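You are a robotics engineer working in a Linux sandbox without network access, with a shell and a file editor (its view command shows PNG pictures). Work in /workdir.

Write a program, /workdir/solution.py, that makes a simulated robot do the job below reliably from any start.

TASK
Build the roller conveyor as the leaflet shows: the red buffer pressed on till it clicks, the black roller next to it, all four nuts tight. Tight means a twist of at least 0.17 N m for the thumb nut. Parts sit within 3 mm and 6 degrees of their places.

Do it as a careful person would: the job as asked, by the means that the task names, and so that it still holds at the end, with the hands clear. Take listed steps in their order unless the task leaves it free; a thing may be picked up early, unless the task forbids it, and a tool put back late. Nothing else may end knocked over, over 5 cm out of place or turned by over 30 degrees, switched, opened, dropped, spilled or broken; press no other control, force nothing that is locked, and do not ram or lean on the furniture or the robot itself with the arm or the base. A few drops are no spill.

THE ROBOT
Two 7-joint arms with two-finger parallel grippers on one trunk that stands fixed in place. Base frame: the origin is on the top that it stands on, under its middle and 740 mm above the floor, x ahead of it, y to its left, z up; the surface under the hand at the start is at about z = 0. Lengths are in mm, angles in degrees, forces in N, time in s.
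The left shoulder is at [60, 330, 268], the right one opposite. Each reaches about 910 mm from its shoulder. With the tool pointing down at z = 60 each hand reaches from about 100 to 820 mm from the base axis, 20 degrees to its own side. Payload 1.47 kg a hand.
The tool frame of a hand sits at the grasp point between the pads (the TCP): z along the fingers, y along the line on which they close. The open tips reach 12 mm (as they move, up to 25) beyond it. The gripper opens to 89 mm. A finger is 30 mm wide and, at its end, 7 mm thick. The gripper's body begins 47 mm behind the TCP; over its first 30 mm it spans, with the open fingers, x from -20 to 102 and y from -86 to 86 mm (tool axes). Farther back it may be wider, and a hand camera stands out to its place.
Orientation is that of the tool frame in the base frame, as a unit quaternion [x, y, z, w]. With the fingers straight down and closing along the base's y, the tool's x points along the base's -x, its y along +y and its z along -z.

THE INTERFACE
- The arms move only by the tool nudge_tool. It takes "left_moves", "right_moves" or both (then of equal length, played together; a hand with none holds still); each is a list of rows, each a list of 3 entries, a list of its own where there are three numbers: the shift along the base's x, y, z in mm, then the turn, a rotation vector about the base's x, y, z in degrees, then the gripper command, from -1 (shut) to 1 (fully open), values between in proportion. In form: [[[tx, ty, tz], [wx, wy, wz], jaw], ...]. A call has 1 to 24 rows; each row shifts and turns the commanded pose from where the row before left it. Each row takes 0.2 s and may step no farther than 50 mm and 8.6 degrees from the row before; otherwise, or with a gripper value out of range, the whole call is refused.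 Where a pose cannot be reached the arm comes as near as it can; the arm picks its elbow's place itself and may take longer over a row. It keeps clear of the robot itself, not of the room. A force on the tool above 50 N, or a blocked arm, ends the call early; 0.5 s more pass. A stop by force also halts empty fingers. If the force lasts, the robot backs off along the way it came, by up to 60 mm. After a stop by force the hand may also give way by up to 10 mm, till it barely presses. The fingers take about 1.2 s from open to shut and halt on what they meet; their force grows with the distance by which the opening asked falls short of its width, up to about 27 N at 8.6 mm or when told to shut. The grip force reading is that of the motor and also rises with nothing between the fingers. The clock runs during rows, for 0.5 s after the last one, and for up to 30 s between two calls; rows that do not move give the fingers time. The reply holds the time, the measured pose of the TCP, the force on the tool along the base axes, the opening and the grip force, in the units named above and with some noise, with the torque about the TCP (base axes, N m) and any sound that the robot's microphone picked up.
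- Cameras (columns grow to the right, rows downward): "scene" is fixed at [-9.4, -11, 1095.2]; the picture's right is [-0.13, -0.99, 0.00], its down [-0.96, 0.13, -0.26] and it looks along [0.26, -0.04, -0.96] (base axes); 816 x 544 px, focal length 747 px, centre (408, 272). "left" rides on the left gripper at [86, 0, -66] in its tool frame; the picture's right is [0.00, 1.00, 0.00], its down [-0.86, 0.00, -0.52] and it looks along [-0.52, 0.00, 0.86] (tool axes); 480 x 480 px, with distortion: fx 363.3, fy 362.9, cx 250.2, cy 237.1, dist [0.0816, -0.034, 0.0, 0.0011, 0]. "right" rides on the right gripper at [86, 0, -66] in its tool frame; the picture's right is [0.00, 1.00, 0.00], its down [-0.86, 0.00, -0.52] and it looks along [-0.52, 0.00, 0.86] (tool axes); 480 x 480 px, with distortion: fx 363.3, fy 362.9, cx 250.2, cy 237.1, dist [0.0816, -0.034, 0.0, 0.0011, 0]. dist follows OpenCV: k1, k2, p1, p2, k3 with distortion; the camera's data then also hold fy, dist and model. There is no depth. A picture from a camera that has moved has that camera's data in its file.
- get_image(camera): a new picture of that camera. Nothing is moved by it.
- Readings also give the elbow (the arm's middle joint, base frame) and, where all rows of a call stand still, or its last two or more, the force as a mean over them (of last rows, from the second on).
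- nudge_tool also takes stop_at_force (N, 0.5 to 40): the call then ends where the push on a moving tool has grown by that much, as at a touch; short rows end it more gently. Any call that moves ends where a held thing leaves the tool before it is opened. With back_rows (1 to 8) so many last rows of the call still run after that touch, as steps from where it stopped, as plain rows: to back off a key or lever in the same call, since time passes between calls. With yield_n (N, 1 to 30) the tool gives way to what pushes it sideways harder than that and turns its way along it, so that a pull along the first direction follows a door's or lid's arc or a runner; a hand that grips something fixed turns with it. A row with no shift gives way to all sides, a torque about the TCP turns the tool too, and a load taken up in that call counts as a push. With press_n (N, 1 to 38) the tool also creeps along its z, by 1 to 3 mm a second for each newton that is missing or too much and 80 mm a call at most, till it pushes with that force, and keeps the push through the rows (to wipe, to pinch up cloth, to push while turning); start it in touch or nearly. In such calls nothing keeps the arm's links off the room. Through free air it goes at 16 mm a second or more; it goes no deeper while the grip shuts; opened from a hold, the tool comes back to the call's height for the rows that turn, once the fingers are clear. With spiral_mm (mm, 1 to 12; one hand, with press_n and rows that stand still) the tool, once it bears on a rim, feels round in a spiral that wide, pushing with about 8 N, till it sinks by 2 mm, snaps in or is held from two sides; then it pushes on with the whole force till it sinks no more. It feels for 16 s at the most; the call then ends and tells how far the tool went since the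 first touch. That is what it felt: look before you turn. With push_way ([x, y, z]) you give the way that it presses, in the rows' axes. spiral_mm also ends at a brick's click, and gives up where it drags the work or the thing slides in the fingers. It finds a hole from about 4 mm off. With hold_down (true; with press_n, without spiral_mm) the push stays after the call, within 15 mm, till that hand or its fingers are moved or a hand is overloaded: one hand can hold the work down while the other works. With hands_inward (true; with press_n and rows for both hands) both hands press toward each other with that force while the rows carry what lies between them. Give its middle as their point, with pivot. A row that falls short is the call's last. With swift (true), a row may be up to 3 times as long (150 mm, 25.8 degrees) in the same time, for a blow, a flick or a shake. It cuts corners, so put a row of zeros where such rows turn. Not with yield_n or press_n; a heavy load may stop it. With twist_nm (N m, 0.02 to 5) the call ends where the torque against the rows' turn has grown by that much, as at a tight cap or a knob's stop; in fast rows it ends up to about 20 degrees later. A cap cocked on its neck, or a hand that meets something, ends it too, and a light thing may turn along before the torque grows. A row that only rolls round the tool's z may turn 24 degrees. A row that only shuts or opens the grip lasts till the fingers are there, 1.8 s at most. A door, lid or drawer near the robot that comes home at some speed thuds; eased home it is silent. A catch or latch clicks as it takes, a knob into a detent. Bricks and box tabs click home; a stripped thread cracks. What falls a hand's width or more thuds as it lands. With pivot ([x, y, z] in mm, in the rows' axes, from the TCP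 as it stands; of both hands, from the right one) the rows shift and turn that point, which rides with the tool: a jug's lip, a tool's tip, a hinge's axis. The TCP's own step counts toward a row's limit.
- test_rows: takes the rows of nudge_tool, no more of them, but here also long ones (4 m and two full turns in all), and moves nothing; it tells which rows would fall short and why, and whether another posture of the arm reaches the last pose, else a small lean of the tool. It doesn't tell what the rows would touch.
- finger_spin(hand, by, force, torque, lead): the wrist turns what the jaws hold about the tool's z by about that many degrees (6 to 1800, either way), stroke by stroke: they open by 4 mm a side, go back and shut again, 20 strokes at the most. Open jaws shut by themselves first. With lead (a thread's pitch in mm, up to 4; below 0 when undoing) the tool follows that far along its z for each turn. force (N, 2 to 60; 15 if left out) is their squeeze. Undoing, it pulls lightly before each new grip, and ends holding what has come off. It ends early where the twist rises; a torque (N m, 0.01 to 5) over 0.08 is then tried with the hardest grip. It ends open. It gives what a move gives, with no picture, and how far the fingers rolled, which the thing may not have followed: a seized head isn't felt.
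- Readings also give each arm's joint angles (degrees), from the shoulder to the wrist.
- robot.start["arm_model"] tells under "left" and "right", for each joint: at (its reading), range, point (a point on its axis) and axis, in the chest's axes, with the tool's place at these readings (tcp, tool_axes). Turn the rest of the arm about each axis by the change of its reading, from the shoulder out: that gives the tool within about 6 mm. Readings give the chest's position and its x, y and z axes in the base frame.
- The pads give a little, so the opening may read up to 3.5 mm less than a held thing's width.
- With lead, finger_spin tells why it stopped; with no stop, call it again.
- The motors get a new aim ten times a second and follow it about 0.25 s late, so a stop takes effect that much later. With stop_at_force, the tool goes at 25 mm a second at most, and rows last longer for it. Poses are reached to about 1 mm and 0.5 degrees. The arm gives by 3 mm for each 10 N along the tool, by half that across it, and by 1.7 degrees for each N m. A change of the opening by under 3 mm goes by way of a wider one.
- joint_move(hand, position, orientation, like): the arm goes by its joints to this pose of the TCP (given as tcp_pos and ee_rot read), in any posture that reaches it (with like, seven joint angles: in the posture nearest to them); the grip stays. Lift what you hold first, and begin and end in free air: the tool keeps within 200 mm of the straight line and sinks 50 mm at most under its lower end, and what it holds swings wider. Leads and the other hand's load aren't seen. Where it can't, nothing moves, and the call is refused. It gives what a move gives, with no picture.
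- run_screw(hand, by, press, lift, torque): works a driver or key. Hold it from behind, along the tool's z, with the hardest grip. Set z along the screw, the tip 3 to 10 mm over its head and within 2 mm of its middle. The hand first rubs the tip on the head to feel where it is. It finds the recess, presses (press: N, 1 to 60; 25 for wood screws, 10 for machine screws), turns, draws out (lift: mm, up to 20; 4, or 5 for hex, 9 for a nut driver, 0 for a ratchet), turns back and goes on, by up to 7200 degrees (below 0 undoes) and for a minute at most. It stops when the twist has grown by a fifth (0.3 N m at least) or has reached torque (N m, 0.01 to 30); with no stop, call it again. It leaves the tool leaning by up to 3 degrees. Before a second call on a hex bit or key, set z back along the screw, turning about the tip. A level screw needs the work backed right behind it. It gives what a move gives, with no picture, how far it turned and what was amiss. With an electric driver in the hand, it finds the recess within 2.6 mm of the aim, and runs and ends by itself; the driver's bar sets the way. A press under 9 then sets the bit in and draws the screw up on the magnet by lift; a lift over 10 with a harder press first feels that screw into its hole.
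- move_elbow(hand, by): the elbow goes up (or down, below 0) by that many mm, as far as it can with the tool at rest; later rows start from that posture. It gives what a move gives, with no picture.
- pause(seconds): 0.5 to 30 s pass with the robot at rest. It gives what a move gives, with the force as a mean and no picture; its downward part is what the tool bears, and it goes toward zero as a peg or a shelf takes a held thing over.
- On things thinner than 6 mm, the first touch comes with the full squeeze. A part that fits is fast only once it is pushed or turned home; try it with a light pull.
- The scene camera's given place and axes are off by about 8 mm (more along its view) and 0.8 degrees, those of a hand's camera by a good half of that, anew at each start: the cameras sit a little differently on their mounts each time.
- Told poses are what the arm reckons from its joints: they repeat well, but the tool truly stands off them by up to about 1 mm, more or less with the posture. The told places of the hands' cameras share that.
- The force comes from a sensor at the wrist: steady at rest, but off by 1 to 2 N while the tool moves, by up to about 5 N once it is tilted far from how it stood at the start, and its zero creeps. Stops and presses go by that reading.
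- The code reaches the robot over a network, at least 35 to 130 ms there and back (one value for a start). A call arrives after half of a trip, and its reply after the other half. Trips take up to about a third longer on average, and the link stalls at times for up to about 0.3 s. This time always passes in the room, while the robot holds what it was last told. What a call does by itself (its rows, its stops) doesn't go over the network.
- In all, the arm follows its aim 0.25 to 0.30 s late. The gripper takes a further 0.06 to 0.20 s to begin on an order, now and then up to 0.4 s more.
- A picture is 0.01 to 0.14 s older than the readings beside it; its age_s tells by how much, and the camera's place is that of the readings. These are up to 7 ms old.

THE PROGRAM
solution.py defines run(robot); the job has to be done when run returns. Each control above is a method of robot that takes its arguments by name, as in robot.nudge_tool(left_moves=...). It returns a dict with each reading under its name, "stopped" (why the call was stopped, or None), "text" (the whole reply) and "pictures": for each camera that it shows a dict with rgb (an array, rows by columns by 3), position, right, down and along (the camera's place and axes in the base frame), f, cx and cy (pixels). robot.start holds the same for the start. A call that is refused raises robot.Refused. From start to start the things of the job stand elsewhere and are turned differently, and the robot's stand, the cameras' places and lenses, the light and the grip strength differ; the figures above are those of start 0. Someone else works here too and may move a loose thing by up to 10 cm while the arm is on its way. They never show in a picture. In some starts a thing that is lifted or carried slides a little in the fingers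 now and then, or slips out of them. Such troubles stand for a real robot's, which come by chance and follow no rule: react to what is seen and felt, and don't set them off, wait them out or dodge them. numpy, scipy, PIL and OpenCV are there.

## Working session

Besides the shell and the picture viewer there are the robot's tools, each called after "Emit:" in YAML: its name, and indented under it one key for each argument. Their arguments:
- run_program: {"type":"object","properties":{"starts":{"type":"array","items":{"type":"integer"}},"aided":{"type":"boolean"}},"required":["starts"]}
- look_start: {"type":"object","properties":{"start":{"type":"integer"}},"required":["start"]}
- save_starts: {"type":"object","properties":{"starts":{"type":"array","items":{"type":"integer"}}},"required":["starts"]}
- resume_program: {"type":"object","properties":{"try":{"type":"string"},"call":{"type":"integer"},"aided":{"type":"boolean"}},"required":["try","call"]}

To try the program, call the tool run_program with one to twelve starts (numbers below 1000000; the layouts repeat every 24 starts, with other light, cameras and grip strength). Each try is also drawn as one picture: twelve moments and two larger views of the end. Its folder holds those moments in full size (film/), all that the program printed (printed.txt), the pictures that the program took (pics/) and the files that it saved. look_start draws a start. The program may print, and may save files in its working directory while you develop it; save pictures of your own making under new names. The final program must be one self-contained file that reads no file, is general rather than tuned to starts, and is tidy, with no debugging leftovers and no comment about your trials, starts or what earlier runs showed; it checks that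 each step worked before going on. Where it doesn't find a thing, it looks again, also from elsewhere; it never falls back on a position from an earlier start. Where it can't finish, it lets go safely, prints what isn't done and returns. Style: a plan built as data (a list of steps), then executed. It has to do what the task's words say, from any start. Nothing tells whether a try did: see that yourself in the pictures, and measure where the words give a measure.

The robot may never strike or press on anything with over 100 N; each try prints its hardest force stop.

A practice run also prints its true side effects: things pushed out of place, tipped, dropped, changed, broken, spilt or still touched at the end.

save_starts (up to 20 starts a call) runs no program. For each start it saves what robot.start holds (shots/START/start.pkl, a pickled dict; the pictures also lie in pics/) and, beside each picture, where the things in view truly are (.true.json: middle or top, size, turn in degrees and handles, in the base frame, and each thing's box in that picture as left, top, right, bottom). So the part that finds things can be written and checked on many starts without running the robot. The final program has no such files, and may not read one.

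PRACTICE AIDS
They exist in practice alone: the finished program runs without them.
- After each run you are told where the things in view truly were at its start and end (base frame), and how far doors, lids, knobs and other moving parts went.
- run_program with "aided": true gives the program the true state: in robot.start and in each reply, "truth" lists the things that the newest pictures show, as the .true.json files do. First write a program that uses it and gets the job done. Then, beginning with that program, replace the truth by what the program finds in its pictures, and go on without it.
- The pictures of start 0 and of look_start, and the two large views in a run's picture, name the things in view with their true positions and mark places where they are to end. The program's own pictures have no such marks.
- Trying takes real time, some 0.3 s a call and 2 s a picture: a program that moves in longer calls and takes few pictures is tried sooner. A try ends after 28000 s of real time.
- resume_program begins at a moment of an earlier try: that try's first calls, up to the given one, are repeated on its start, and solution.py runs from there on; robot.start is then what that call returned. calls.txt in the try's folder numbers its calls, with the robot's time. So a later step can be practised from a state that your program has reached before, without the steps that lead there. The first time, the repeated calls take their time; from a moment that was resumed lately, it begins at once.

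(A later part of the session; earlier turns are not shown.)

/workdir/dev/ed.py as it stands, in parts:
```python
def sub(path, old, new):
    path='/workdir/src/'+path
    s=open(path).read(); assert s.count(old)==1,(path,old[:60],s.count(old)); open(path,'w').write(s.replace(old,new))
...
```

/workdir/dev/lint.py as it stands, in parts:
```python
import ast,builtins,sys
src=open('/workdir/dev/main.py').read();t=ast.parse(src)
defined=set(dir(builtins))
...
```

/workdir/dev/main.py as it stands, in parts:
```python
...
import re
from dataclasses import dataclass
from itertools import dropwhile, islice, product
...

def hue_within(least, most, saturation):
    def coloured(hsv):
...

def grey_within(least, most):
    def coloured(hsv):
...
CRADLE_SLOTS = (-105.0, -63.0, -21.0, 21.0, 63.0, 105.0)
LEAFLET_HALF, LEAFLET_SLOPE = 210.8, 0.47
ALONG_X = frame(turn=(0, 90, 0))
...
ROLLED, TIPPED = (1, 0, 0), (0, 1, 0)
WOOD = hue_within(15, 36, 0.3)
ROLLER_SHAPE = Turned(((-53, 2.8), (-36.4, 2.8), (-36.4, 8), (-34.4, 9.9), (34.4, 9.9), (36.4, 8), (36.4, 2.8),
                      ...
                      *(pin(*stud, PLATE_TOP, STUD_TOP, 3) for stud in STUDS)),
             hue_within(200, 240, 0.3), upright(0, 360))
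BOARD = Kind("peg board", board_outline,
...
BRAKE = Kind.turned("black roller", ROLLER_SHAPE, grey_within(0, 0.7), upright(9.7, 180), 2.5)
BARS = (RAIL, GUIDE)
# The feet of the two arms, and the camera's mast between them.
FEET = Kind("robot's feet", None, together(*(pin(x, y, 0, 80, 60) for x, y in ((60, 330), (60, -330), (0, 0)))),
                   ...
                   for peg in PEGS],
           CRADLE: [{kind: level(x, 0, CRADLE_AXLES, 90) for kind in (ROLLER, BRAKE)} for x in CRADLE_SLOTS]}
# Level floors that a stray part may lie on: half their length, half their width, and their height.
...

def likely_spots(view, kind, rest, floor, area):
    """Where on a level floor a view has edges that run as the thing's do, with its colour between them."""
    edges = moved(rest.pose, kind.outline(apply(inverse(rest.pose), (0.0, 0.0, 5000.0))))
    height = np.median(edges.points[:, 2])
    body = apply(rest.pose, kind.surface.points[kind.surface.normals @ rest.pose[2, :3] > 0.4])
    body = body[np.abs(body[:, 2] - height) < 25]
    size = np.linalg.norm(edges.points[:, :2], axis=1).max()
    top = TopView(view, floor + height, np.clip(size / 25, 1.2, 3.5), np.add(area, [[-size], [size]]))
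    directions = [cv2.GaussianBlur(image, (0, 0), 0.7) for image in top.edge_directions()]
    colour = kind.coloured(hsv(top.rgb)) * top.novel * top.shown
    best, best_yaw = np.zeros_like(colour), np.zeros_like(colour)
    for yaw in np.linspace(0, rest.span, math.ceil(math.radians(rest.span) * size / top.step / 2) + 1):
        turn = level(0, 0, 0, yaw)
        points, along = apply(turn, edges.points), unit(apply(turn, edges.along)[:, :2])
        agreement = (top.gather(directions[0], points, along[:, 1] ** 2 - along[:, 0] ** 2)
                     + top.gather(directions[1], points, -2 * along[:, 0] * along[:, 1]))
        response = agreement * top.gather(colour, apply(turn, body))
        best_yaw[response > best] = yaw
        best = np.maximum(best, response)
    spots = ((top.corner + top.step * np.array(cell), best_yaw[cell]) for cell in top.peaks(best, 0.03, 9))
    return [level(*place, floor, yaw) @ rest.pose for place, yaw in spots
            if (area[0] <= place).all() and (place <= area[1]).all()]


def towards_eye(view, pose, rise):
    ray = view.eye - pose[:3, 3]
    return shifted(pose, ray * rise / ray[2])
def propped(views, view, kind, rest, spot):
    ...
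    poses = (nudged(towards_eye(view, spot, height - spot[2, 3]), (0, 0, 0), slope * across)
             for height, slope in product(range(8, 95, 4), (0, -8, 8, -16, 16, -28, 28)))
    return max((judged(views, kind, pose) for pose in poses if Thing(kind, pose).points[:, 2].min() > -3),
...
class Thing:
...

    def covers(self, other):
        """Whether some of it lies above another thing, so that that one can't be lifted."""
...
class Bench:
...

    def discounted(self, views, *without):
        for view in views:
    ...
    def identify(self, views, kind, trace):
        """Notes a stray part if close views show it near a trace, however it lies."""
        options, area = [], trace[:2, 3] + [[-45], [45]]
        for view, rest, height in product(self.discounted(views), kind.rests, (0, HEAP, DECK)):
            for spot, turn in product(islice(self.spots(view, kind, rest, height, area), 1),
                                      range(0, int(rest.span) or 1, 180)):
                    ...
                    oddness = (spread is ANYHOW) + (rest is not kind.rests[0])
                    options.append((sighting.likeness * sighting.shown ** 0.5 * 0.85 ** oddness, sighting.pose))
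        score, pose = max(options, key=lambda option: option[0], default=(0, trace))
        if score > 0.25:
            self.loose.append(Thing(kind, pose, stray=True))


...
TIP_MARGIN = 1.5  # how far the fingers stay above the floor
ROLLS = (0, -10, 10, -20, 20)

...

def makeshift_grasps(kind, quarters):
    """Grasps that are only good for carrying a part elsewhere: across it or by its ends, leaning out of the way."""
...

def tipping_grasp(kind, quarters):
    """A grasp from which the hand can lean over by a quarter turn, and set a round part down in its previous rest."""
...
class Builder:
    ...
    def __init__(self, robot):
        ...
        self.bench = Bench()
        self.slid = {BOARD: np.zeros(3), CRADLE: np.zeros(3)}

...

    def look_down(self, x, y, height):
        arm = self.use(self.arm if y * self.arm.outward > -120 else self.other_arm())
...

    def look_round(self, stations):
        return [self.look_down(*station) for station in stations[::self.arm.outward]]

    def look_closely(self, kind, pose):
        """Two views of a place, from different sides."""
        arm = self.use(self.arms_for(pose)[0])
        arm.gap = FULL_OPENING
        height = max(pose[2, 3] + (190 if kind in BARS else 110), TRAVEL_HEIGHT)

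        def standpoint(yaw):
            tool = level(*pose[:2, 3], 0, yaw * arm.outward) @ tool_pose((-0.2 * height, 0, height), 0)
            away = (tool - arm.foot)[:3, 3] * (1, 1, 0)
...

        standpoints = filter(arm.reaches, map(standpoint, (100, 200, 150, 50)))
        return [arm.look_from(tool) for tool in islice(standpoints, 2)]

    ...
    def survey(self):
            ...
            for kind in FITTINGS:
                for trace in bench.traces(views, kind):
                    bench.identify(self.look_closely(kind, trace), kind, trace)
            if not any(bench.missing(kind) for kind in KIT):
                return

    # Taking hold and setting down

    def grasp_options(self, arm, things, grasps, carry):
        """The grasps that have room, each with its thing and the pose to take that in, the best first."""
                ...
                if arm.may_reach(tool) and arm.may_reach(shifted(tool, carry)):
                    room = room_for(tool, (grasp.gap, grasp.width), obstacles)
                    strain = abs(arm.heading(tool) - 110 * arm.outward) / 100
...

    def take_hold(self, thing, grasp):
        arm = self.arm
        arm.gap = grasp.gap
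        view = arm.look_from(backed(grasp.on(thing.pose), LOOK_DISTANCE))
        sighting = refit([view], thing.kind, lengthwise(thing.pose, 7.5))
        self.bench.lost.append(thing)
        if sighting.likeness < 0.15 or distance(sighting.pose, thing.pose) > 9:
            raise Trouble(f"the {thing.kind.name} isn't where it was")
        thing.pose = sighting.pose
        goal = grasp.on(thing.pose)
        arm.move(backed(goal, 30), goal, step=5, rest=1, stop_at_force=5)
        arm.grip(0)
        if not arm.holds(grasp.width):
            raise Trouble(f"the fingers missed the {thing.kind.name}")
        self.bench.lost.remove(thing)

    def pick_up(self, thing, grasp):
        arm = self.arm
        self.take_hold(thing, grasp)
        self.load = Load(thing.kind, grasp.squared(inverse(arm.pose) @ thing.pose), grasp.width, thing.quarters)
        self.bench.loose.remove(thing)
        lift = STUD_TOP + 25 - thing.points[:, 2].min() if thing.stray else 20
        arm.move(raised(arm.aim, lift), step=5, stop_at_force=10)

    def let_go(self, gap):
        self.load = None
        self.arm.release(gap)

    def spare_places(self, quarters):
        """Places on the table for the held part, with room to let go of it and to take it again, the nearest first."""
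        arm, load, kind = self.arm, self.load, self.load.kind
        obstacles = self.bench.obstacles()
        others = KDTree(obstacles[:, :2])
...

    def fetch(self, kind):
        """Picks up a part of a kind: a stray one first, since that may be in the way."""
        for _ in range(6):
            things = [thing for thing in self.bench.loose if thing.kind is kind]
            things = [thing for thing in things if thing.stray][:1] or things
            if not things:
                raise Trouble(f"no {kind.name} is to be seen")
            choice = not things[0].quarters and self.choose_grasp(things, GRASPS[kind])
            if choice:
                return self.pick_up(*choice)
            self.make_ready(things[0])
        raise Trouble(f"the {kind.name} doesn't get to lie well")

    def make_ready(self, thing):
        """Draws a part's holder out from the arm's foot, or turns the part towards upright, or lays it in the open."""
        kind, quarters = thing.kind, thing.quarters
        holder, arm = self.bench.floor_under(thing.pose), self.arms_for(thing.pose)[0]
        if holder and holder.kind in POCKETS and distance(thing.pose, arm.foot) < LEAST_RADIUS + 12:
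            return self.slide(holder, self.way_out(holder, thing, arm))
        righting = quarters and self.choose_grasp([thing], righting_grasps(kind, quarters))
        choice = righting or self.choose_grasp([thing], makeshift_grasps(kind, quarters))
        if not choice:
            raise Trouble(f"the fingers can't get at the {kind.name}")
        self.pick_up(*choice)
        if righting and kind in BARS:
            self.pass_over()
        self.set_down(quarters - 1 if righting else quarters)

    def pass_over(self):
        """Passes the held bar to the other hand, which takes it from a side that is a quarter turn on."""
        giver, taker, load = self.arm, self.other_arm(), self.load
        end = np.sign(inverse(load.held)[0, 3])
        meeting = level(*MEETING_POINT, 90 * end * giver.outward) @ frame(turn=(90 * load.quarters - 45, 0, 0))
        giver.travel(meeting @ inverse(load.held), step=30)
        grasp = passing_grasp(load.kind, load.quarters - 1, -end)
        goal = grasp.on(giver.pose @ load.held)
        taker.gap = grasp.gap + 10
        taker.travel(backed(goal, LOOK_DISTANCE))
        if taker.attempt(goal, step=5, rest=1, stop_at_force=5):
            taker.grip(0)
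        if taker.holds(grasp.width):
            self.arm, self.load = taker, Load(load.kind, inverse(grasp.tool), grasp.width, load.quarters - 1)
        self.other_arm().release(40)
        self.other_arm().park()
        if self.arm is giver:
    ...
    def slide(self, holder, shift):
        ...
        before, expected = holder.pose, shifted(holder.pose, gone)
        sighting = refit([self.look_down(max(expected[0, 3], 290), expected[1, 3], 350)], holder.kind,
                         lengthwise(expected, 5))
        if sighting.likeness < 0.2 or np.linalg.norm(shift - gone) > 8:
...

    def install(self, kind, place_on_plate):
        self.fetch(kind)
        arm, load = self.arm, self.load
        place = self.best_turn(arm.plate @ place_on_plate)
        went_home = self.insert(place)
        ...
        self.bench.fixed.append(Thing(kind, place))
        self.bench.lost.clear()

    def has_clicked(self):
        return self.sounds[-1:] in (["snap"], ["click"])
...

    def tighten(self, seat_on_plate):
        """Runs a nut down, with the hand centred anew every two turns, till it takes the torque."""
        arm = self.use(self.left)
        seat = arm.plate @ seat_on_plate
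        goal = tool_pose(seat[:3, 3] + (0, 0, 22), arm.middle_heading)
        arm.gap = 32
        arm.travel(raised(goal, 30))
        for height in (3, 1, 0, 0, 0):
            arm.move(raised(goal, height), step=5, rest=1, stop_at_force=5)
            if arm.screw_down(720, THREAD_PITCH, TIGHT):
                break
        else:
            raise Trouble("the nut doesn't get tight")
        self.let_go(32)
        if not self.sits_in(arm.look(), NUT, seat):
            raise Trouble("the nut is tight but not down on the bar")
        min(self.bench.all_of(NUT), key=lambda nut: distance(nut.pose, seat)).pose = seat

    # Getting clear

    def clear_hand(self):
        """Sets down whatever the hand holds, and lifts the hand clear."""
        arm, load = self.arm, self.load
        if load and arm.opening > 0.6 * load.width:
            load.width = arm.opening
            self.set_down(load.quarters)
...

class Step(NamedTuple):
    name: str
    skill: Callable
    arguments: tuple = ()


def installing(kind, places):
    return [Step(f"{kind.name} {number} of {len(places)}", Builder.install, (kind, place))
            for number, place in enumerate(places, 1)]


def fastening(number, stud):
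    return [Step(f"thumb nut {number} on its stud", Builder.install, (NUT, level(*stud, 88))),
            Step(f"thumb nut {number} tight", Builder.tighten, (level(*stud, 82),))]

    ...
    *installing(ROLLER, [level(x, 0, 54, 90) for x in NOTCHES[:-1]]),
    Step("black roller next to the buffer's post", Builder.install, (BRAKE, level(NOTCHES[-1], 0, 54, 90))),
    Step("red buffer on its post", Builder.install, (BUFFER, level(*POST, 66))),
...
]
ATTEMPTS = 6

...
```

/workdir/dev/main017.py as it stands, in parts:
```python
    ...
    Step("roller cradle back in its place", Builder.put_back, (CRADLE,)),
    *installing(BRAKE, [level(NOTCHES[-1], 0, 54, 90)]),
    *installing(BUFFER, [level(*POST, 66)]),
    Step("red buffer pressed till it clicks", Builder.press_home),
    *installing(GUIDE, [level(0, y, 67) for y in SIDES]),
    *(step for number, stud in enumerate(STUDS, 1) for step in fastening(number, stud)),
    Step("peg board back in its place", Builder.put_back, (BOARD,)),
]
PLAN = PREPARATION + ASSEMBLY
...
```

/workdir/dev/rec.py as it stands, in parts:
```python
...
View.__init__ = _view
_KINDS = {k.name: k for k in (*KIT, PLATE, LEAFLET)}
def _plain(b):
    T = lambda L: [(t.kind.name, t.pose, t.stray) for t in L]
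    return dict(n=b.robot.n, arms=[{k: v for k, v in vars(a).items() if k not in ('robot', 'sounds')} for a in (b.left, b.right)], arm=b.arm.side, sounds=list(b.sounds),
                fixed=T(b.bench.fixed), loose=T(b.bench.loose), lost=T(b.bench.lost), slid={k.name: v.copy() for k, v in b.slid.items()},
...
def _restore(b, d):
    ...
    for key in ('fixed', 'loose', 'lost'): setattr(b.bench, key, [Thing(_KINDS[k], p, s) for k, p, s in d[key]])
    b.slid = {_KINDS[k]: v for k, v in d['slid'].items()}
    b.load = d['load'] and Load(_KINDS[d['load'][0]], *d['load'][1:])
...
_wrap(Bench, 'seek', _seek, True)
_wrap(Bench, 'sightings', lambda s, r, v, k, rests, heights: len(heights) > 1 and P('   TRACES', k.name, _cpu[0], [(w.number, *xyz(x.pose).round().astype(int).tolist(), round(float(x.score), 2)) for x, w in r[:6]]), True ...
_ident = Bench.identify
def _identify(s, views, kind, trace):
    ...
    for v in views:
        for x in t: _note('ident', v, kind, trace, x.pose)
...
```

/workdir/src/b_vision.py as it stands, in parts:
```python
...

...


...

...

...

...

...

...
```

```bash
kill -- -$(cat /tmp/bash_jobs.1000/e11002c73439/pid); cd /workdir/dev; cat > e8.py <<'E'
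from ed import *
between(C,'def hue_within','def grey_within','''def hue_within(least, most, saturation, value=0.0):
    def coloured(hsv):
        in_range = wrapped(hsv[..., 0] - least - 180) + 180 < most - least
        return in_range & (hsv[..., 1] > saturation) & (hsv[..., 2] > value)
    return coloured


''')
sub(C,'hue_within(15, 36, 0.3)','hue_within(15, 36, 0.3, 0.7)')
sub(C,'hue_within(200, 240, 0.3)','hue_within(200, 240, 0.3, 0.7)')
E
python3 e8.py; cd ..; dev/build.sh rec; cd dev; python3 -c "
import rs,cProfile,pstats
cProfile.run('print(rs.one((\"019_start2\",5)))','p.out');pstats.Stats('p.out').sort_stats('cumtime').print_stats(32)" | cut -c1-150 | grep -v '^$' | sed 's#/workdir/dev/##; s#/usr/.*/##'
```

```text
19_start2/5 old: side ra 306 4 16 -74
   side ra 306 4 16 -74 (0.88) 2v -> ['306 4 16 -74 q1 t0 [0.98 0.88 0.81]'] 37s [108s]
Wed Dec 23 18:29:40 2026    p.out
         11462084 function calls (11424835 primitive calls) in 134.108 seconds
   Ordered by: cumulative time
   List reduced from 401 to 32 due to restriction <32>
   ncalls  tottime  percall  cumtime  percall filename:lineno(function)
        1    0.000    0.000  134.149  134.149 {built-in method builtins.exec}
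        1    0.001    0.001  134.149  134.149 <string>:1(<module>)
        1    0.040    0.040  134.148  134.148 rs.py:9(one)
        9    0.003    0.000   83.403    9.267 main.py:837(sightings)
      241    0.005    0.000   72.730    0.302 main.py:828(spots)
       54    2.126    0.039   72.658    1.346 main.py:725(likely_spots)
    12024    0.262    0.000   65.927    0.005 main.py:272(gather)
        8    0.000    0.000   64.463    8.058 main.py:867(traces)
    12024   63.194    0.005   63.194    0.005 {filter2D}
38919/1674    0.028    0.000   52.384    0.031 {built-in method builtins.max}
        1    0.002    0.002   44.811   44.811 main.py:875(identify)
    10067    0.747    0.000   31.151    0.003 main.py:224(shows)
    10616    7.514    0.001   30.975    0.003 main.py:207(frames)
     2698    1.534    0.001   28.068    0.010 main.py:702(judged)
       24    0.000    0.000   26.668    1.111 main.py:754(propped)
     2340    0.052    0.000   26.636    0.011 main.py:759(<genexpr>)
      229    0.001    0.000   25.718    0.112 main.py:713(refit)
      488    0.008    0.000   25.713    0.053 main.py:715(<genexpr>)
      259    0.032    0.000   23.560    0.091 main.py:389(fit)
   518531   22.323    0.000   22.323    0.000 {method 'reduce' of 'numpy.ufunc' objects}
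        4    0.000    0.000   19.757    4.939 main.py:848(seek)
     2273    0.020    0.000   19.359    0.009 main.py:399(<genexpr>)
     1249    0.725    0.001   19.237    0.015 main.py:346(match_edges)
   183724    0.219    0.000   10.507    0.000 {method 'max' of 'numpy.ndarray' objects}
   173866    0.145    0.000    9.935    0.000 {method 'min' of 'numpy.ndarray' objects}
     4900    0.225    0.000    7.489    0.002 main.py:431(polygon)
     6245    0.087    0.000    7.165    0.001 main.py:349(<genexpr>)
     1038    0.053    0.000    6.778    0.007 main.py:557(rail_outline)
    48566    4.614    0.000    6.511    0.000 main.py:196(project)
      142    0.212    0.001    4.462    0.031 main.py:228(discount)
```

```bash
cd /workdir/dev; cat > e8.py <<'E'
from ed import *
between(B,'    def frames(self, points):','    def cells','''    def frames(self, points):
        """Which points lie inside the picture and not behind a finger."""
        column, row = self.project(points).reshape(-1, 2).T
        inside = (column > 3) & (column < self.rgb.shape[1] - 4) & (row > 3) & (row < self.rgb.shape[0] - 4)
        rays = self.tool[:3, :3].T @ (points - self.eye).reshape(-1, 3).T + 1e-9
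        low, high = (self.fingers[..., None] / rays).swapaxes(0, 1)
        enter, leave = np.minimum(low, high).max(1), np.maximum(low, high).min(1)
        return (inside & ((enter > leave) | (enter > 1) | (leave < 0)).all(0)).reshape(points.shape[:-1])

''')
sub(B,'''        self.eye = self.camera[:3, 3]
''','''        self.eye = self.camera[:3, 3]
        self.fingers = finger_boxes(self.opening) - mount[:3, 3]
''')
E
python3 e8.py; cd ..; dev/build.sh rec; cd dev; cat > t7.py <<'E'
from rs import *
def setup(run,n):
    V=rv(run);d=pickle.load(open(f'/workdir/runs/{run}/recover{n}.pkl','rb'));e=pickle.load(open(f'/workdir/runs/{run}/surveyed{n}.pkl','rb'))
    b=Bench();b.fixed+=[Thing(K[k],p,s) for k,p,s in d['fixed'] if k!=FEET.name];b.loose=[Thing(K[k],p,s) for k,p,s in e['loose'] if not s]
    for t in b.others():
        if t.kind is CRADLE: t.pose=refit([v for v in V if d['n']<v.d['call']<=e['n'] and v.eye[2]>380][:3],CRADLE,[t.pose]).pose
    return b,[v for v in V if d['n']<v.d['call']<=e['n']],V
if __name__=='__main__':
    b,W,V=setup('019_start2',7);W=b.discounted(W[:3]);T=level(334,144,17.7,-7)
    for v in W: print(v.eye.round(),[f(s) for s in islice(b.spots(v,ROLLER,ROLLER.rests[0],0),8)],refit([v],ROLLER,lengthwise(T,2.5))[1:])
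    ims=[]
    for v in W[:2] if W[0].eye[1]>0 else W[1:]:
        c=v.project(T[:3,3]).round().astype(int);cr=(c[0]-60,c[1]-60,c[0]+60,c[1]+60)
        ims.append(overlay(v,[(T,ROLLER.outline)],3,cr));ims.append(cv2.resize((ROLLER.coloured(v.hsv)*(60+195*v.novel))[cr[1]:cr[3],cr[0]:cr[2]],None,fx=3,fy=3,interpolation=0))
    b,W,V=setup('019_start6',1);W=b.discounted([v for v in W if v.tool[2,2]<-.99][:2]);T=level(257,190,17.3,39)@frame(turn=(0,90,0))
    for sp in (ON_A_LEVEL,ANYHOW): s=refit(W,SLEEVE,[T],sp);print(f(s.pose),s[1:])
    for v in W:
        print([[f(s) for s in b.spots(v,SLEEVE,SLEEVE.rests[1],h,T[:2,3]+[[-45],[45]])][:3] for h in (0,20)])
        c=v.project(T[:3,3]).round().astype(int);cr=(c[0]-60,c[1]-60,c[0]+60,c[1]+60)
        ims.append(overlay(v,[(s.pose,SLEEVE.outline)],3,cr));ims.append(cv2.resize((SLEEVE.coloured(v.hsv)*(60+195*v.novel))[cr[1]:cr[3],cr[0]:cr[2]],None,fx=3,fy=3,interpolation=0))
    grid(ims,4,'a')
E
python3 t7.py
```

```text
[ 274. -236.  426.] ['403 1 10 0', '104 -262 10 158', '172 -377 10 166', '295 -249 10 166', '405 -52 10 0', '305 -209 10 166', '210 3 10 0', '227 -122 10 176'] (0.0, 0.0, 0.0)
[329.  35. 426.] ['458 61 10 176', '274 220 10 94', '291 220 10 94', '397 52 10 176', '397 42 10 4', '479 33 10 90', '201 -37 10 4', '371 173 10 90'] (np.float64(0.45454545454545453), np.float64(0.8582684485615973), np.float64(0.7486033519553073))
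[270. 239. 421.] ['458 63 10 166', '265 222 10 86', '276 224 10 94', '503 297 10 94', '437 314 10 0', '380 99 10 94', '182 284 10 4', '477 33 10 86'] (np.float64(0.6666666666666666), np.float64(0.8483052685828337), np.float64(0.7191011235955056))
257 190 17 39 (np.float64(0.8434782608695652), np.float64(0.9443387807534639), np.float64(0.8473282442748091))
257 190 17 39 (np.float64(0.8434782608695652), np.float64(0.9312730526021169), np.float64(0.8473282442748091))
[['262 191 9 110', '287 191 9 180', '232 164 9 94'], ['263 184 29 110', '221 149 29 94', '287 182 29 0']]
[['231 170 9 117', '250 186 9 31', '279 195 9 8'], ['243 176 29 110', '262 190 29 31', '288 198 29 8']]
```

View /workdir/view/a.png

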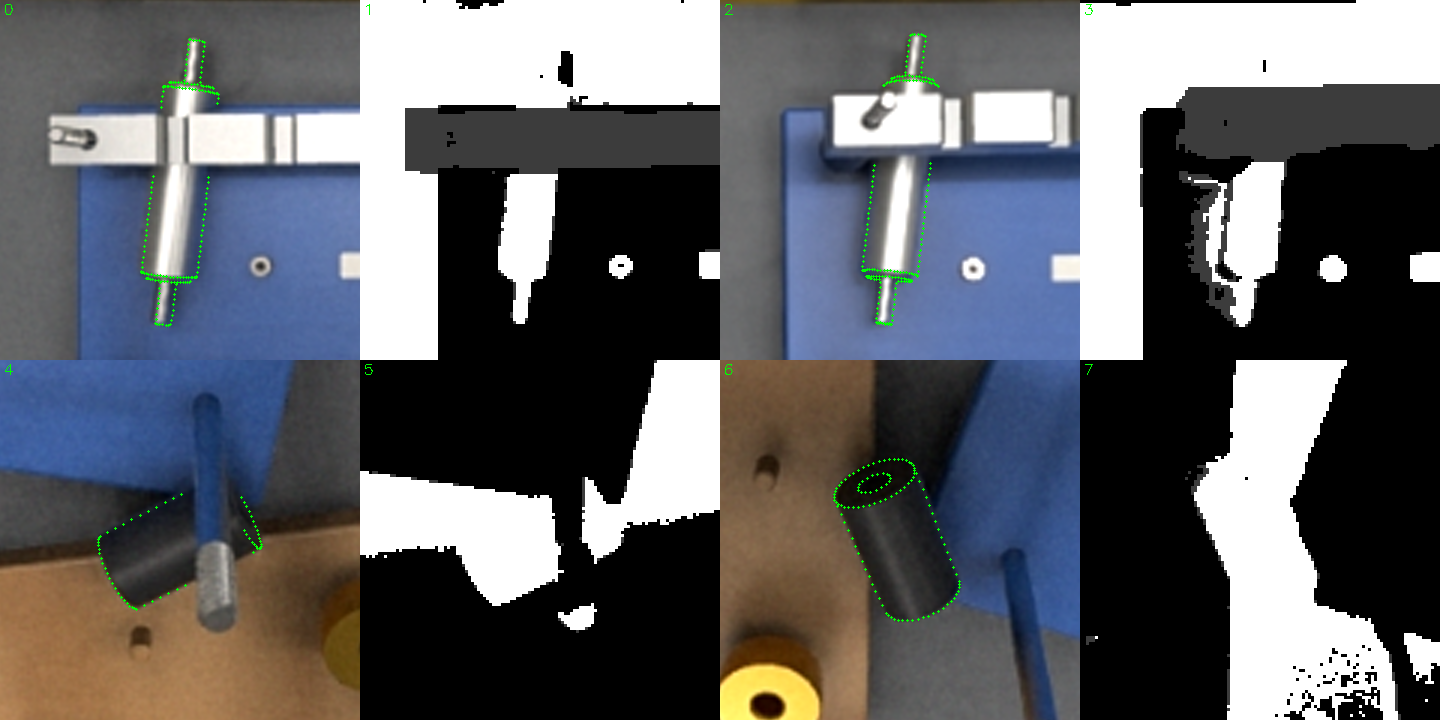

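```bash
cd /workdir/dev; cat > e8.py <<'E'
from ed import *
sub(B,'''        self.discount(())
''','''        self.ranges, self.novel = np.full(self.rgb.shape[:2], FAR), np.ones(self.rgb.shape[:2], np.float32)
''')
between(B,'    def discount(self, things):','class TopView','''    def discount(self, things):
        """Notes how far off known things are at each pixel. Pixels that show them, or the bare table, aren't novel."""
        self.ranges, self.novel = np.full_like(self.ranges, FAR), np.ones_like(self.novel)
        for thing in things:
            points = thing.points[self.frames(thing.points)]
            if len(points):
                ranges, image = np.linalg.norm(points - self.eye, axis=1), np.full_like(self.ranges, FAR)
                np.minimum.at(image, self.cells(points), ranges)
                size = int(SURFACE_STEP * self.focal[0] / np.percentile(ranges, 10) + 1) | 1
                image = cv2.erode(image, np.ones((size, size)))
                self.ranges = np.minimum(self.ranges, image)
                self.novel[(image < FAR) & thing.kind.coloured(self.hsv)] = 0
        self.novel[(self.ranges == FAR) & TABLE_GREY(self.hsv)] = 0.25


''')
s=open('/workdir/src/'+C).read();i=s.index('def hue_within');j=s.index('# -----',i);block=s[i:j]
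open('/workdir/src/'+C,'w').write(s[:i]+s[j:])
sub(B,'class View:',block+'''TABLE_GREY = grey_within(0.72, 1.25)


class View:''')
sub(B,'''for a thing's surface
''','''for a thing's surface
FAR = np.float32(1e4)
''')
between(D,'def likely_spots','    spots = ((top.corner','''def likely_spots(view, kind, rest, floor, area):
    """Where in an area of a level floor a view has edges that run as the thing's do, with its colour between them."""
    top_edges = apply(rest.pose, kind.outline(apply(inverse(rest.pose), (0, 0, FAR))).points)
    size, height = np.linalg.norm(top_edges[:, :2], axis=1).max(), np.median(top_edges[:, 2])
    top = TopView(view, floor + height, np.clip(size / 25, 1.2, 3.5), np.add(area, [[-size], [size]]))
    eye = np.array((0, 0, FAR)) if area is WORK_AREA else view.eye - (*np.mean(area, 0), floor)

    def flattened(points):
        return (eye + (points - eye) * (eye[2] - height) / (eye[2] - points[:, 2:]))[:, :2]

    directions = [cv2.GaussianBlur(image, (0, 0), 0.7) for image in top.edge_directions()]
    colour = kind.coloured(hsv(top.rgb)) * top.novel * top.shown
    best, best_yaw = np.zeros_like(colour), np.zeros_like(colour)
    for yaw in np.linspace(0, rest.span, math.ceil(math.radians(rest.span) * size / top.step / 2) + 1):
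        pose = level(0, 0, 0, yaw) @ rest.pose
        own_eye = apply(inverse(pose), eye)
        edges = moved(pose, kind.outline(own_eye))
        points = flattened(edges.points)
        along = unit(flattened(edges.points + edges.along) - points)
        body = apply(pose, kind.surface.points[kind.surface.normals @ unit(own_eye) > 0.4])
        agreement = (top.gather(directions[0], points, along[:, 1] ** 2 - along[:, 0] ** 2)
                     + top.gather(directions[1], points, -2 * along[:, 0] * along[:, 1]))
        response = agreement * top.gather(colour, flattened(body[np.abs(body[:, 2] - height) < 35]))
        best_yaw[response > best] = yaw
        best = np.maximum(best, response)
''')
sub(D,'islice(self.spots(view, kind, rest, height, area), 1)','islice(self.spots(view, kind, rest, height, area), 1 if height else 2)')
sub(D,'range(8, 95, 4), (0','range(8, 95, 5), (0')
E
python3 e8.py; cd ..; dev/build.sh rec; python3 dev/lint.py; cd dev; sed -i 's/^    for kind in FITTINGS:/    for kind in FITTINGS:/' rs.py;  time timeout 560 python3 rs.py 019_start1/1,6 019_start2/7,8 019_start6/1,2 019_start8/6 019_start11/6,9
```

```text
undefined set() unused {'covers', '_', 'run', '__init__'} long [] 1715
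19_start1/1 old: leg sle 323 220 15 0
   leg sle 322 219 15 0 (0.93) 2v -> ['323 220 15 0 q0 t0 [0.85 0.92 1.  ]'] 4s [43s]
19_start1/6 old: steel r 303 100 63 174
   steel r 304 26 62 2 (0.30) 1v -> ['295 40 14 2 q0 t17 [0.59 0.94 0.91]'] 2s [39s]
19_start2/7 old: steel r 348 -6 64 89
   steel r 334 149 18 -7 (0.26) 0v -> [] 0s
   steel r 299 151 18 1 (0.17) 0v -> [] 0s
   steel r 303 96 62 90 (0.12) 0v -> [] 0s [34s]
19_start2/8 old: steel r 259 -46 66 93
   steel r 334 144 18 169 (0.31) 0v -> [] 0s
   steel r 299 149 18 3 (0.20) 0v -> [] 0s
   steel r 303 96 62 90 (0.11) 0v -> [] 0s [36s]
19_start6/1 old: leg sle 252 189 9 38
   leg sle 258 192 29 38 (0.76) 2v -> ['257 190 17 39 q1 t3 [0.83 0.93 0.85]'] 4s [33s]
19_start6/2 old: leg sle 252 189 9 38
   leg sle 256 189 9 39 (0.73) 2v -> ['257 190 17 38 q1 t5 [0.86 0.91 0.85]'] 3s [38s]
19_start8/6 old: steel r 347 25 62 88
   steel r 303 -200 30 176 (0.36) 0v -> [] 0s
   steel r 340 -169 30 83 (0.13) 0v -> [] 0s
   steel r 276 -90 62 18 (0.07) 0v -> [] 0s [26s]
19_start11/6 old: steel r 301 101 65 3
   steel r 239 -104 10 164 (0.33) 0v -> [] 0s
   steel r 194 -142 30 23 (0.09) 0v -> [] 0s
   steel r 207 -92 30 -8 (0.10) 0v -> [] 0s [28s]
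19_start11/9 old: steel r 238 -105 10 162
   steel r 237 -110 10 163 (0.27) 2v -> ['238 -105 10 162 q0 t0 [0.56 0.5  0.87]'] 4s [34s]
real	2m55.847s
user	5m21.927s
sys	0m4.479s
```

```bash
cd /workdir/dev; cat > e8.py <<'E'
from ed import *
sub(D,'''        """Notes a stray part if close views show it near a trace, however it lies."""
''','''        """The score and the pose of the best match for a part near a trace in close views, however it lies."""
''')
sub(D,'''        score, pose = max(options, key=lambda option: option[0], default=(0, trace))
        if score > 0.25:
            self.loose.append(Thing(kind, pose, stray=True))
''','''        return max(options, key=lambda option: option[0], default=(0, trace))
''')
E
python3 e8.py; cd ..; dev/build.sh rec; cd dev; cat > ri.py <<'E'
# replays recorded close looks: ri.py run ...
from t7 import *
def job(a):
    run,n,k,vs,tr=a
    try:b,W,V=setup(run,n)
    except FileNotFoundError:return ''
    e=pickle.load(open(f'/workdir/runs/{run}/surveyed{n}.pkl','rb'))
    b.loose+=[Thing(K[q],p,s) for q,p,s in e['loose'] if s and distance(p,tr)>50]
    sc,p=b.identify([V[i] for i in vs],K[k],tr);x=Thing(K[k],p)
    return f'{run[1:]}/{n} {k[:7]} {vs} {f(tr)} -> {sc:.2f} {f(p)} q{x.quarters} t{tilt(p)} {np.round(main.refit([V[i] for i in vs],K[k],[p],ON_A_LEVEL,(2,))[1:],2)}'
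if __name__=='__main__':
    jobs=[]
    for run in sys.argv[2:]:
        for line in open(f'/workdir/runs/{run}/out.txt'):
            m=re.match(r' +recover(\d+)',line)
            if m:n=int(m[1])
            m=re.match(r' +IDENT ([a-z ]+) (\[.*?\]) \[(.*?)\]',line)
            if m and re.search(sys.argv[1],m[1]):jobs.append((run,n,m[1],eval(m[2]),level(*map(float,m[3].split()))))
    import multiprocessing as mp
    with mp.Pool(2) as P:
        for r in P.imap(job,jobs):
            if r:print(r,flush=True)
E
time timeout 570 python3 ri.py 'roller|nut|buffer' 019_start{1,2,8,11} 018_start{31,34,37}
```

```text
19_start1/6 steel r [85, 86] 346 98 65 96 -> 0.14 304 55 4 85 q0 t9 [0.3  0.69 0.61]
19_start1/7 steel r [91, 92] 347 -10 65 96 -> 0.16 302 21 49 5 q0 t28 [0.29 0.67 0.98]
19_start1/7 steel r [93, 94] 345 61 65 90 -> 0.22 303 30 59 -1 q0 t12 [0.56 0.49 0.97]
19_start1/8 steel r [99, 100] 345 99 65 91 -> 0.09 320 70 24 93 q0 t7 [0.38 0.4  0.55]
19_start1/9 steel r [105, 106] 303 97 65 176 -> 0.11 308 68 18 91 q0 t0 [0.25 0.53 0.72]
19_start1/10 steel r [111, 112] 346 98 65 95 -> 0.10 321 65 25 93 q0 t10 [0.36 0.4  0.6 ]
19_start2/7 steel r [82, 83] 348 -12 65 84 -> 0.06 321 -5 12 113 q0 t9 [0.22 0.38 0.5 ]
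19_start2/8 steel r [88, 89] 257 -11 65 96 -> 0.05 286 -7 6 67 q0 t10 [0.2  0.3  0.92]
19_start2/9 steel r [94, 95] 348 67 65 96 -> 0.26 334 143 16 170 q0 t6 [0.59 0.66 0.69]
19_start2/10 steel r [100, 101] 254 101 65 90 -> 0.11 288 147 8 -1 q0 t18 [0.28 0.49 0.79]
19_start2/10 steel r [102, 103] 348 22 65 84 -> 0.07 309 58 18 86 q0 t0 [0.15 0.49 0.69]
19_start2/10 steel r [104, 105] 348 101 65 96 -> 0.43 334 144 18 173 q0 t0 [0.74 0.7  0.68]
19_start2/11 steel r [110, 111] 348 -13 65 84 -> 0.06 318 -6 9 107 q0 t16 [0.22 0.44 0.51]
19_start8/1 black r [31, 32] 299 -222 15 4 -> 0.64 299 -223 18 4 q0 t3 [0.79 0.94 0.97]
19_start8/6 steel r [88, 89] 348 23 65 84 -> 0.10 304 58 4 85 q0 t5 [0.26 0.57 0.58]
19_start8/7 steel r [95, 96] 255 101 65 90 -> 0.23 194 138 5 62 q0 t3 [0.38 0.75 0.87]
19_start8/7 steel r [97, 98] 256 68 65 85 -> 0.08 299 51 18 90 q0 t0 [0.18 0.45 1.  ]
19_start8/8 steel r [103, 104] 255 101 65 89 -> 0.24 208 140 20 62 q0 t4 [0.47 0.65 0.84]
19_start8/9 steel r [109, 110] 255 101 65 90 -> 0.24 208 140 20 61 q0 t7 [0.46 0.64 0.84]
19_start8/9 steel r [111, 112] 258 69 65 84 -> 0.10 298 50 14 92 q0 t22 [0.24 0.5  0.94]
19_start8/10 steel r [117, 118] 257 23 65 96 -> 0.11 298 49 14 93 q0 t15 [0.25 0.49 0.99]
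19_start11/6 steel r [84, 85] 257 104 65 90 -> 0.03 271 67 17 1 q0 t6 [0.22 0.32 0.35]
19_start11/7 steel r [90, 91] 346 97 65 90 -> 0.03 335 122 95 0 q0 t31 [0.23 0.14 1.  ]
19_start11/8 steel r [96, 97] 347 26 65 96 -> 0.06 312 56 10 76 q0 t7 [0.19 0.5  0.48]
19_start11/9 steel r [102, 103] 238 -104 10 164 -> 0.26 238 -105 10 162 q0 t0 [0.55 0.5  0.87]
19_start11/10 steel r [107, 108] 346 101 65 96 -> 0.02 383 63 10 109 q0 t0 [0.11 0.22 1.  ]
real	1m17.750s
user	2m22.288s
sys	0m10.141s
```

```bash
cd /workdir/dev; cat > e8.py <<'E'
from ed import *
# ---- finding
sub(D,'''                    options.append((sighting.likeness * sighting.shown ** 0.5 * 0.85 ** oddness, sighting.pose))
''','''                    if Thing(kind, sighting.pose).points[:, 2].min() > -3:
                        options.append((sighting.likeness * sighting.shown ** 0.5 * 0.85 ** oddness, sighting.pose))
''')
sub(D,'''    def discounted(self''','''    def on_plate(self):
        """The loose parts that reach over the base plate."""
        to_plate, half = inverse(self.all_of(PLATE)[0].pose), np.array(FLOORS[PLATE][:2]) - 3
        return [thing for thing in self.loose
                if thing.stray and (np.abs(apply(to_plate, thing.points)[:, :2]) < half).all(1).any()]

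    def hindrance(self, thing, *without):
        """What to take away to get at a part: a loose one that lies on it or at it, else the conveyor's top layer."""
        parts = [part for part in self.loose if part.kind in FITTINGS and part not in (thing, *without)]
        layers = ([part for part in self.fixed if part.kind in layer] for layer in LAYERS)
        top_layer = next(filter(None, layers), [])
        for candidates in ([part for part in parts if part.covers(thing)],
                           top_layer * any(part.covers(thing) for part in self.fixed),
                           [part for part in parts if part.gap_to(thing) < 15],
                           top_layer * (self.all_of(PLATE)[0].gap_to(thing) < 40)):
            if candidates:
                return min(candidates, key=thing.gap_to)
        return None

    def discounted(self''')
sub(D,'''    def covers(self, other):''','''    def gap_to(self, other):
        return KDTree(self.points[:, :2]).query(other.points[:, :2])[0].min()

    def covers(self, other):''')
sub(C,'''BARS = (RAIL, GUIDE)
''','''BARS, ROLLERS = (RAIL, GUIDE), (ROLLER, BRAKE)
LAYERS = ((NUT,), (GUIDE,), ROLLERS, (RAIL,))  # what can be taken off the conveyor again, from the top down
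''')
sub(C,'for kind in (ROLLER, BRAKE)}','for kind in ROLLERS}')
# ---- grasps
between(F,'def makeshift_grasps','def tipping_grasp','''def sides_of(kind, quarters):
    """Pairs of sides to close on: heading, width, offsets along them, depths of the tips under the middle, rolls."""
    length, width = 2 * half_size(kind, quarters)
    if kind in BARS:
        return [(0, width, range(-100, 101, 20), DEPTHS, ROLLS)]
    if kind in ROLLERS:
        return [(0, width, range(-36, 37, 12), DEPTHS, ROLLS), (90, ROLLER_BODY, (-8, 0, 8), (-4,), (0,))]
    if quarters % 2:
        return [(0, width, np.linspace(-length, length, 5) / 2, DEPTHS, ROLLS), (90, length, (-8, 0, 8), DEPTHS, ROLLS)]
    return [(0, width, (-8, 0, 8), DEPTHS[:3], ROLLS)]


def makeshift_grasps(kind, quarters):
    """Grasps that are only good for carrying a part elsewhere: off its middle, shallow, or leaning out of the way."""
    rest, grasps = kind.rests[quarters].pose, []
    for heading, width, offsets, depths, rolls in sides_of(kind, quarters):
        to_part = inverse(rest) @ level(0, 0, rest[2, 3], heading)
        for offset, depth, roll, yaw, lean in product(offsets, depths, rolls, (0, 180), LEANS):
            tool = backed(to_part @ tool_pose((offset, 0, 0), yaw, lean), tip_reach(width) - depth)
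            cost = 2.5 * abs(offset) / max(offsets) + abs(lean) / 20 + abs(roll) / 10 - depth / 3
            grasps.append(Grasp(tool, width, width + 7 + abs(roll) / 5, cost, frame(turn=roll * to_part[:3, 0])))
            if not roll:
                grasps.append(Grasp(tool, width, width + 3.6, cost + 4))
    return grasps


''')
sub(F,'ROLLS = (0, -10, 10, -20, 20)','ROLLS, LEANS, DEPTHS = (0, -10, 10, -20, 20), (0, -15, 15, 30), (7, 4, 1.5, -1)')
sub(C,'LEAFLET_HALF, LEAFLET_SLOPE =','ROLLER_BODY = 72.8\nLEAFLET_HALF, LEAFLET_SLOPE =')
# ---- builder
sub(G,'''        self.slid = {BOARD''','''        self.failed = []  # tool poses at which the fingers got no hold
        self.slid = {BOARD''')
between(G,'    def look_down','    def look_closely','''    def look_round(self, stations):
        """Views straight down from those stations that an arm can get to."""
        views = []
        for x, y, height in stations[::self.arm.outward]:
            arm = self.use(self.arm if y * self.arm.outward > -120 else self.other_arm())
            arm.gap = FULL_OPENING
            tools = (overhead(x, y, height, yaw * arm.outward) for yaw in (180, 90, 270))
            views += [arm.look_from(tool) for tool in islice(filter(arm.reaches, tools), 1)]
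        return views

''')
sub(G,'"""Two views of a place, from different sides."""','"""Three views of a place, from different sides."""')
sub(G,'(100, 200, 150, 50)))','(50, 150, 250, 200, 100)))')
sub(G,'islice(standpoints, 2)]','islice(standpoints, 3)]')
sub(G,'''                for trace in bench.traces(views, kind):
                    bench.identify(self.look_closely(kind, trace), kind, trace)
            if not any(bench.missing(kind) for kind in KIT):
                return
''','''                self.follow_traces(views, kind)
            if not any(bench.missing(kind) for kind in KIT):
                return

    def follow_traces(self, views, kind):
        """Notes each stray part that close views show plainly, and if that leaves one missing, the likeliest other."""
        bench, doubtful = self.bench, []
        for trace in bench.traces(views, kind):
            score, pose = bench.identify(self.look_closely(kind, trace), kind, trace)
            if score > 0.35:
                bench.loose.append(Thing(kind, pose, stray=True))
            elif score > 0.16:
                doubtful.append((score, Thing(kind, pose, stray=True)))
        if doubtful and bench.missing(kind):
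            bench.loose.append(max(doubtful, key=lambda pair: pair[0])[1])
''')
between(G,'        for thing in things:\n            obstacles','                    room = room_for','''        for thing in things:
            if any(other.covers(thing) for other in self.bench.others(thing)) and thing.kind in FITTINGS:
                continue
            obstacles = self.bench.obstacles(thing)
            for pose, grasp in product(thing.alike(), grasps):
                tool = grasp.on(pose)
                if arm.may_reach(tool) and arm.may_reach(shifted(tool, carry)) and not self.has_failed(tool):
''')
sub(G,'''    def grasp_options(self''','''    def has_failed(self, tool):
        return any(distance(tool, other) < 7 and np.linalg.norm(turn_between(tool, other)) < 25 for other in self.failed)

    def grasp_options(self''')
between(G,'    def take_hold','    def let_go','''    def take_hold(self, thing, grasp):
        arm, bench = self.arm, self.bench
        arm.gap = grasp.gap
        view = arm.look_from(backed(grasp.on(thing.pose), LOOK_DISTANCE))
        views = bench.discounted([view], thing) if thing.stray else [view]
        sighting = refit(views, thing.kind, lengthwise(thing.pose, 7.5))
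        bench.lost.append(Thing(thing.kind, thing.pose))
        self.failed.append(grasp.on(thing.pose))
        if sighting.likeness < 0.12 or distance(sighting.pose, thing.pose) > 9:
            raise Trouble(f"the {thing.kind.name} isn't where it was")
        thing.pose = sighting.pose
        goal = grasp.on(thing.pose)
        arm.move(backed(goal, 30), goal, step=5, rest=1, stop_at_force=5)
        arm.grip(0)
        if not arm.holds(grasp.width):
            raise Trouble(f"the fingers missed the {thing.kind.name}")
        self.failed.pop()

    def pick_up(self, thing, grasp):
        arm = self.arm
        self.take_hold(thing, grasp)
        start, lift = arm.aim, max(STUD_TOP + 25 - thing.points[:, 2].min(), 20) if thing.stray else 20
        self.load = Load(thing.kind, grasp.squared(inverse(arm.pose) @ thing.pose), grasp.width, thing.quarters)
        self.bench.loose.remove(thing)
        if not arm.attempt(raised(start, lift), step=5, stop_at_force=10):
            self.check_grip()
            self.failed.append(start)
            arm.attempt(start, step=5, stop_at_force=15)
            self.let_go(grasp.gap)
            raise Trouble(f"the {thing.kind.name} is caught on something")

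''')
between(G,'    def fetch(self','    def pass_over','''    def make_ready(self, thing):
        """Draws a part's holder out from the arm's foot, or turns the part towards upright, or lays it in the open."""
        kind, quarters = thing.kind, thing.quarters
        holder, arm = self.bench.floor_under(thing.pose), self.arms_for(thing.pose)[0]
        if holder and holder.kind in POCKETS and distance(thing.pose, arm.foot) < LEAST_RADIUS + 12:
            self.slide(holder, self.way_out(holder, thing, arm))
        elif choice := quarters and self.choose_grasp([thing], righting_grasps(kind, quarters)):
            self.pick_up(*choice)
            if kind in BARS:
                self.pass_over()
            self.set_down(quarters - 1)
        else:
            self.lay_aside(thing)

    def lay_aside(self, thing, *waiting):
        """Lays a part in the open, and before it whatever keeps the fingers from it, even if that is built in."""
        bench = self.bench
        while not (choice := self.choose_grasp([thing], makeshift_grasps(thing.kind, thing.quarters))):
            hindrance = bench.hindrance(thing, *waiting)
            if not hindrance:
                self.failed.clear()
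                raise Trouble(f"the fingers can't get at the {thing.kind.name}")
            self.lay_aside(hindrance, thing, *waiting)
        if thing in bench.fixed:
            bench.fixed.remove(thing)
            bench.loose.append(thing)
        thing.stray = True
        self.pick_up(*choice)
        self.set_down(self.load.quarters)

''')
sub(G,'''refit([self.look_down(max(expected[0, 3], 290), expected[1, 3], 350)], holder.kind,
                         lengthwise(expected, 5))''','''refit(self.look_round([(max(expected[0, 3], 290), expected[1, 3], 350)]), holder.kind,
                         lengthwise(expected, 5))''')
between(G,'    def install(self','        place = self.best_turn','''    def fetch(self, kind):
        """Picks up a part of a kind, a stray one first, and tells so. If it can't yet, it does what has to come first."""
        parts = [thing for thing in self.bench.loose if thing.kind is kind]
        parts = (self.bench.on_plate() + [part for part in parts if part.stray])[:1] or parts
        if not parts:
            raise Trouble(f"no {kind.name} is to be seen")
        choice = parts[0].kind is kind and not parts[0].quarters and self.choose_grasp(parts, GRASPS[kind])
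        if choice:
            self.pick_up(*choice)
        else:
            self.make_ready(parts[0])
        return bool(choice)

    def installed(self, kind, place_on_plate):
        """The part that has been built in at a place, if any."""
        place = self.left.plate @ place_on_plate
        return next((part for part in self.bench.fixed if part.kind is kind and distance(part.pose, place) < 9), None)

    def install(self, kind, place_on_plate):
        if not self.fetch(kind):
            return
        arm, load = self.arm, self.load
''')
sub(G,'''        self.bench.lost.clear()
''','''        self.bench.lost.clear()
        self.failed.clear()
''')
between(G,'    def tighten(self','    # Getting clear','''    def tighten(self, seat_on_plate):
        """Runs a nut down, with the hand centred anew every two turns, till it takes the torque."""
        arm, nut = self.use(self.left), self.installed(NUT, seat_on_plate)
        seat = arm.plate @ seat_on_plate
        goal = tool_pose(seat[:3, 3] + (0, 0, 22), arm.middle_heading)
        arm.gap = 32
        arm.travel(raised(goal, 30))
        arm.move(raised(goal, 3), step=5, rest=1, stop_at_force=5)
        arm.grip(0)
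        if not arm.holds(GRASPS[NUT][0].width):
            self.bench.fixed.remove(nut)
            raise Trouble("the nut has left its stud")
        arm.grip(32)
        for height in (3, 1, 0, 0, 0):
            arm.move(raised(goal, height), step=5, rest=1, stop_at_force=5)
            if arm.screw_down(720, THREAD_PITCH, TIGHT):
                break
        else:
            raise Trouble("the nut doesn't get tight")
        self.let_go(32)
        if not self.sits_in(arm.look(), NUT, seat):
            raise Trouble("the nut is tight but not down on the bar")
        nut.pose = seat

''')
# ---- plan
between(H,'class Step','SIDES =','''class Step(NamedTuple):
    """A skill with its arguments. With a test, the step is open for as long as that fails; else till it has run."""
    name: str
    skill: Callable
    arguments: tuple = ()
    test: Callable = None


def installing(kind, places):
    return [Step(f"{kind.name} {number} of {len(places)} in its place", Builder.install, (kind, place), Builder.installed)
            for number, place in enumerate(places, 1)]


''')
between(H,'    Step("black roller next',']\nTIDYING','''    *installing(BRAKE, [level(NOTCHES[-1], 0, 54, 90)]),
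    *installing(BUFFER, [level(*POST, 66)]),
    Step("red buffer pressed till it clicks", Builder.press_home),
    *installing(GUIDE, [level(0, y, 67) for y in SIDES]),
    *installing(NUT, [level(*stud, 88) for stud in STUDS]),
    *(Step(f"thumb nut {number} tight", Builder.tighten, (level(*stud, 82),)) for number, stud in enumerate(STUDS, 1)),
''')
between(H,'ATTEMPTS = 6',None,'''ATTEMPTS = 15


def carry_out(builder, steps):
    """Works at the first open step, with a clear hand and a new look round after each trouble. Gives those left."""
    attempts, finished, troubled = Counter(), set(), False

    def is_done(step):
        return step.name in finished and (not step.test or step.test(builder, *step.arguments))

    while (left := list(dropwhile(is_done, steps))) and attempts[left[0].name] < ATTEMPTS:
        step = left[0]
        attempts[step.name] += 1
        try:
            if troubled:
                builder.recover()
            step.skill(builder, *step.arguments)
            finished.add(step.name)
            troubled = False
        except (Trouble, builder.robot.Refused) as trouble:
            print(f"{step.name}: {trouble}")
            troubled = True
    return [step for step in left if not is_done(step)]


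def run(robot):
    builder = Builder(robot)
    undone = carry_out(builder, BUILDING)
    for step in TIDYING:
        undone += carry_out(builder, [step])
    print("Not done: " + "; ".join(step.name for step in undone) if undone else "The conveyor is built.")
''')
sub(A,'from dataclasses','from collections import Counter\nfrom dataclasses')
# ---- dev tail
s=open('rec.py').read()
i=s.index('_ident = Bench.identify');j=s.index("_wrap(Builder, 'choose_grasp'")
s=s[:i]+'''_ident = Bench.identify
def _identify(s, views, kind, trace):
    _quiet[0] += 1; t0 = _time.process_time(); sc, p = _ident(s, views, kind, trace); _quiet[0] -= 1
    P('   IDENT', kind.name, [v.number for v in views], xyz(trace).round(), '->', round(float(sc), 2), xyz(p).round().astype(int).tolist(), 'q', Thing(kind, p).quarters, 'tilt', tilt(p), round(_time.process_time() - t0))
    for v in views: _note('ident', v, kind, trace, p)
    return sc, p
Bench.identify = _identify
_traces = Bench.traces
def _traces2(s, views, kind):
    it = _traces(s, views, kind)
    while True:
        _quiet[0] += 1; p = next(it, None); _quiet[0] -= 1
        if p is None: return
        yield p
Bench.traces = _traces2
_wrap(Bench, 'hindrance', lambda s, r, t, *a: P('   HINDRANCE of', t.kind.name, r and (r.kind.name, xyz(r.pose).round(), r in s.fixed)))
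'''+s[j:]
s='\n'.join(l for l in s.split('\n') if not l.startswith("_wrap(Bench, 'sightings'"))
s=s.replace("(*KIT, PLATE, LEAFLET)}","(*KIT, PLATE, LEAFLET, FEET)}")
s=s.replace("    b.slid = {_KINDS","    if not b.bench.all_of(FEET): b.bench.fixed.insert(0, Thing(FEET, np.eye(4)))\n    b.failed = d.get('failed', [])\n    b.slid = {_KINDS").replace("sounds=list(b.sounds),","sounds=list(b.sounds), failed=list(b.failed),")
i=s.index('_carry_out, _print =');j=s.index('def _binit')
s=s[:i]+'''_print = print
def print(*a, **k):
    _print(*[str(x)[:150] for x in a], **k) if 'file' not in k else _print(*a, **k)
    if 'file' not in k: _print('!!!', *a, file=_out, flush=True)
_T0 = _time.time()
_PLAN, _run, _init, _B = BUILDING + TIDYING, run, Builder.__init__, [None]
_step = [-1]
def _logged(i, step):
    def skill(builder, *a):
        if _step[0] != i:
            _step[0] = i
            if not _os.path.exists(f'state{i}.pkl'): _pk.dump(_plain(builder), open(f'state{i}.pkl', 'wb'))
            P(f'== {i} {step.name}  call {builder.robot.n} clock {builder.robot.clock} wall {_time.time() - _T0:.0f}')
        if _cfg.pop('recover', 0): builder.recover()
        if i < _cfg.get('first', 0) and (not step.test or step.test(builder, *a)): return
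        return step.skill(builder, *a)
    return step._replace(skill=skill)
'''+s[j:]
i=s.index("    keep = _cfg");j=s.index("    r = Rec(robot)")
s=s[:i]+'''    keep = _cfg.get('only') or range(_cfg.get('last', 99))
    BUILDING, TIDYING = ([_logged(i, s) for i, s in enumerate(_PLAN) if i in keep and any(s is t for t in L)] for L in (BUILDING, TIDYING))
'''+s[j:]
open('rec.py','w').write(s)
E
python3 e8.py; cd ..; dev/build.sh rec; python3 dev/lint.py
```

```text
undefined set() unused {'__init__', '_', 'run'} long [1365, 1634, 1750] 1807
```

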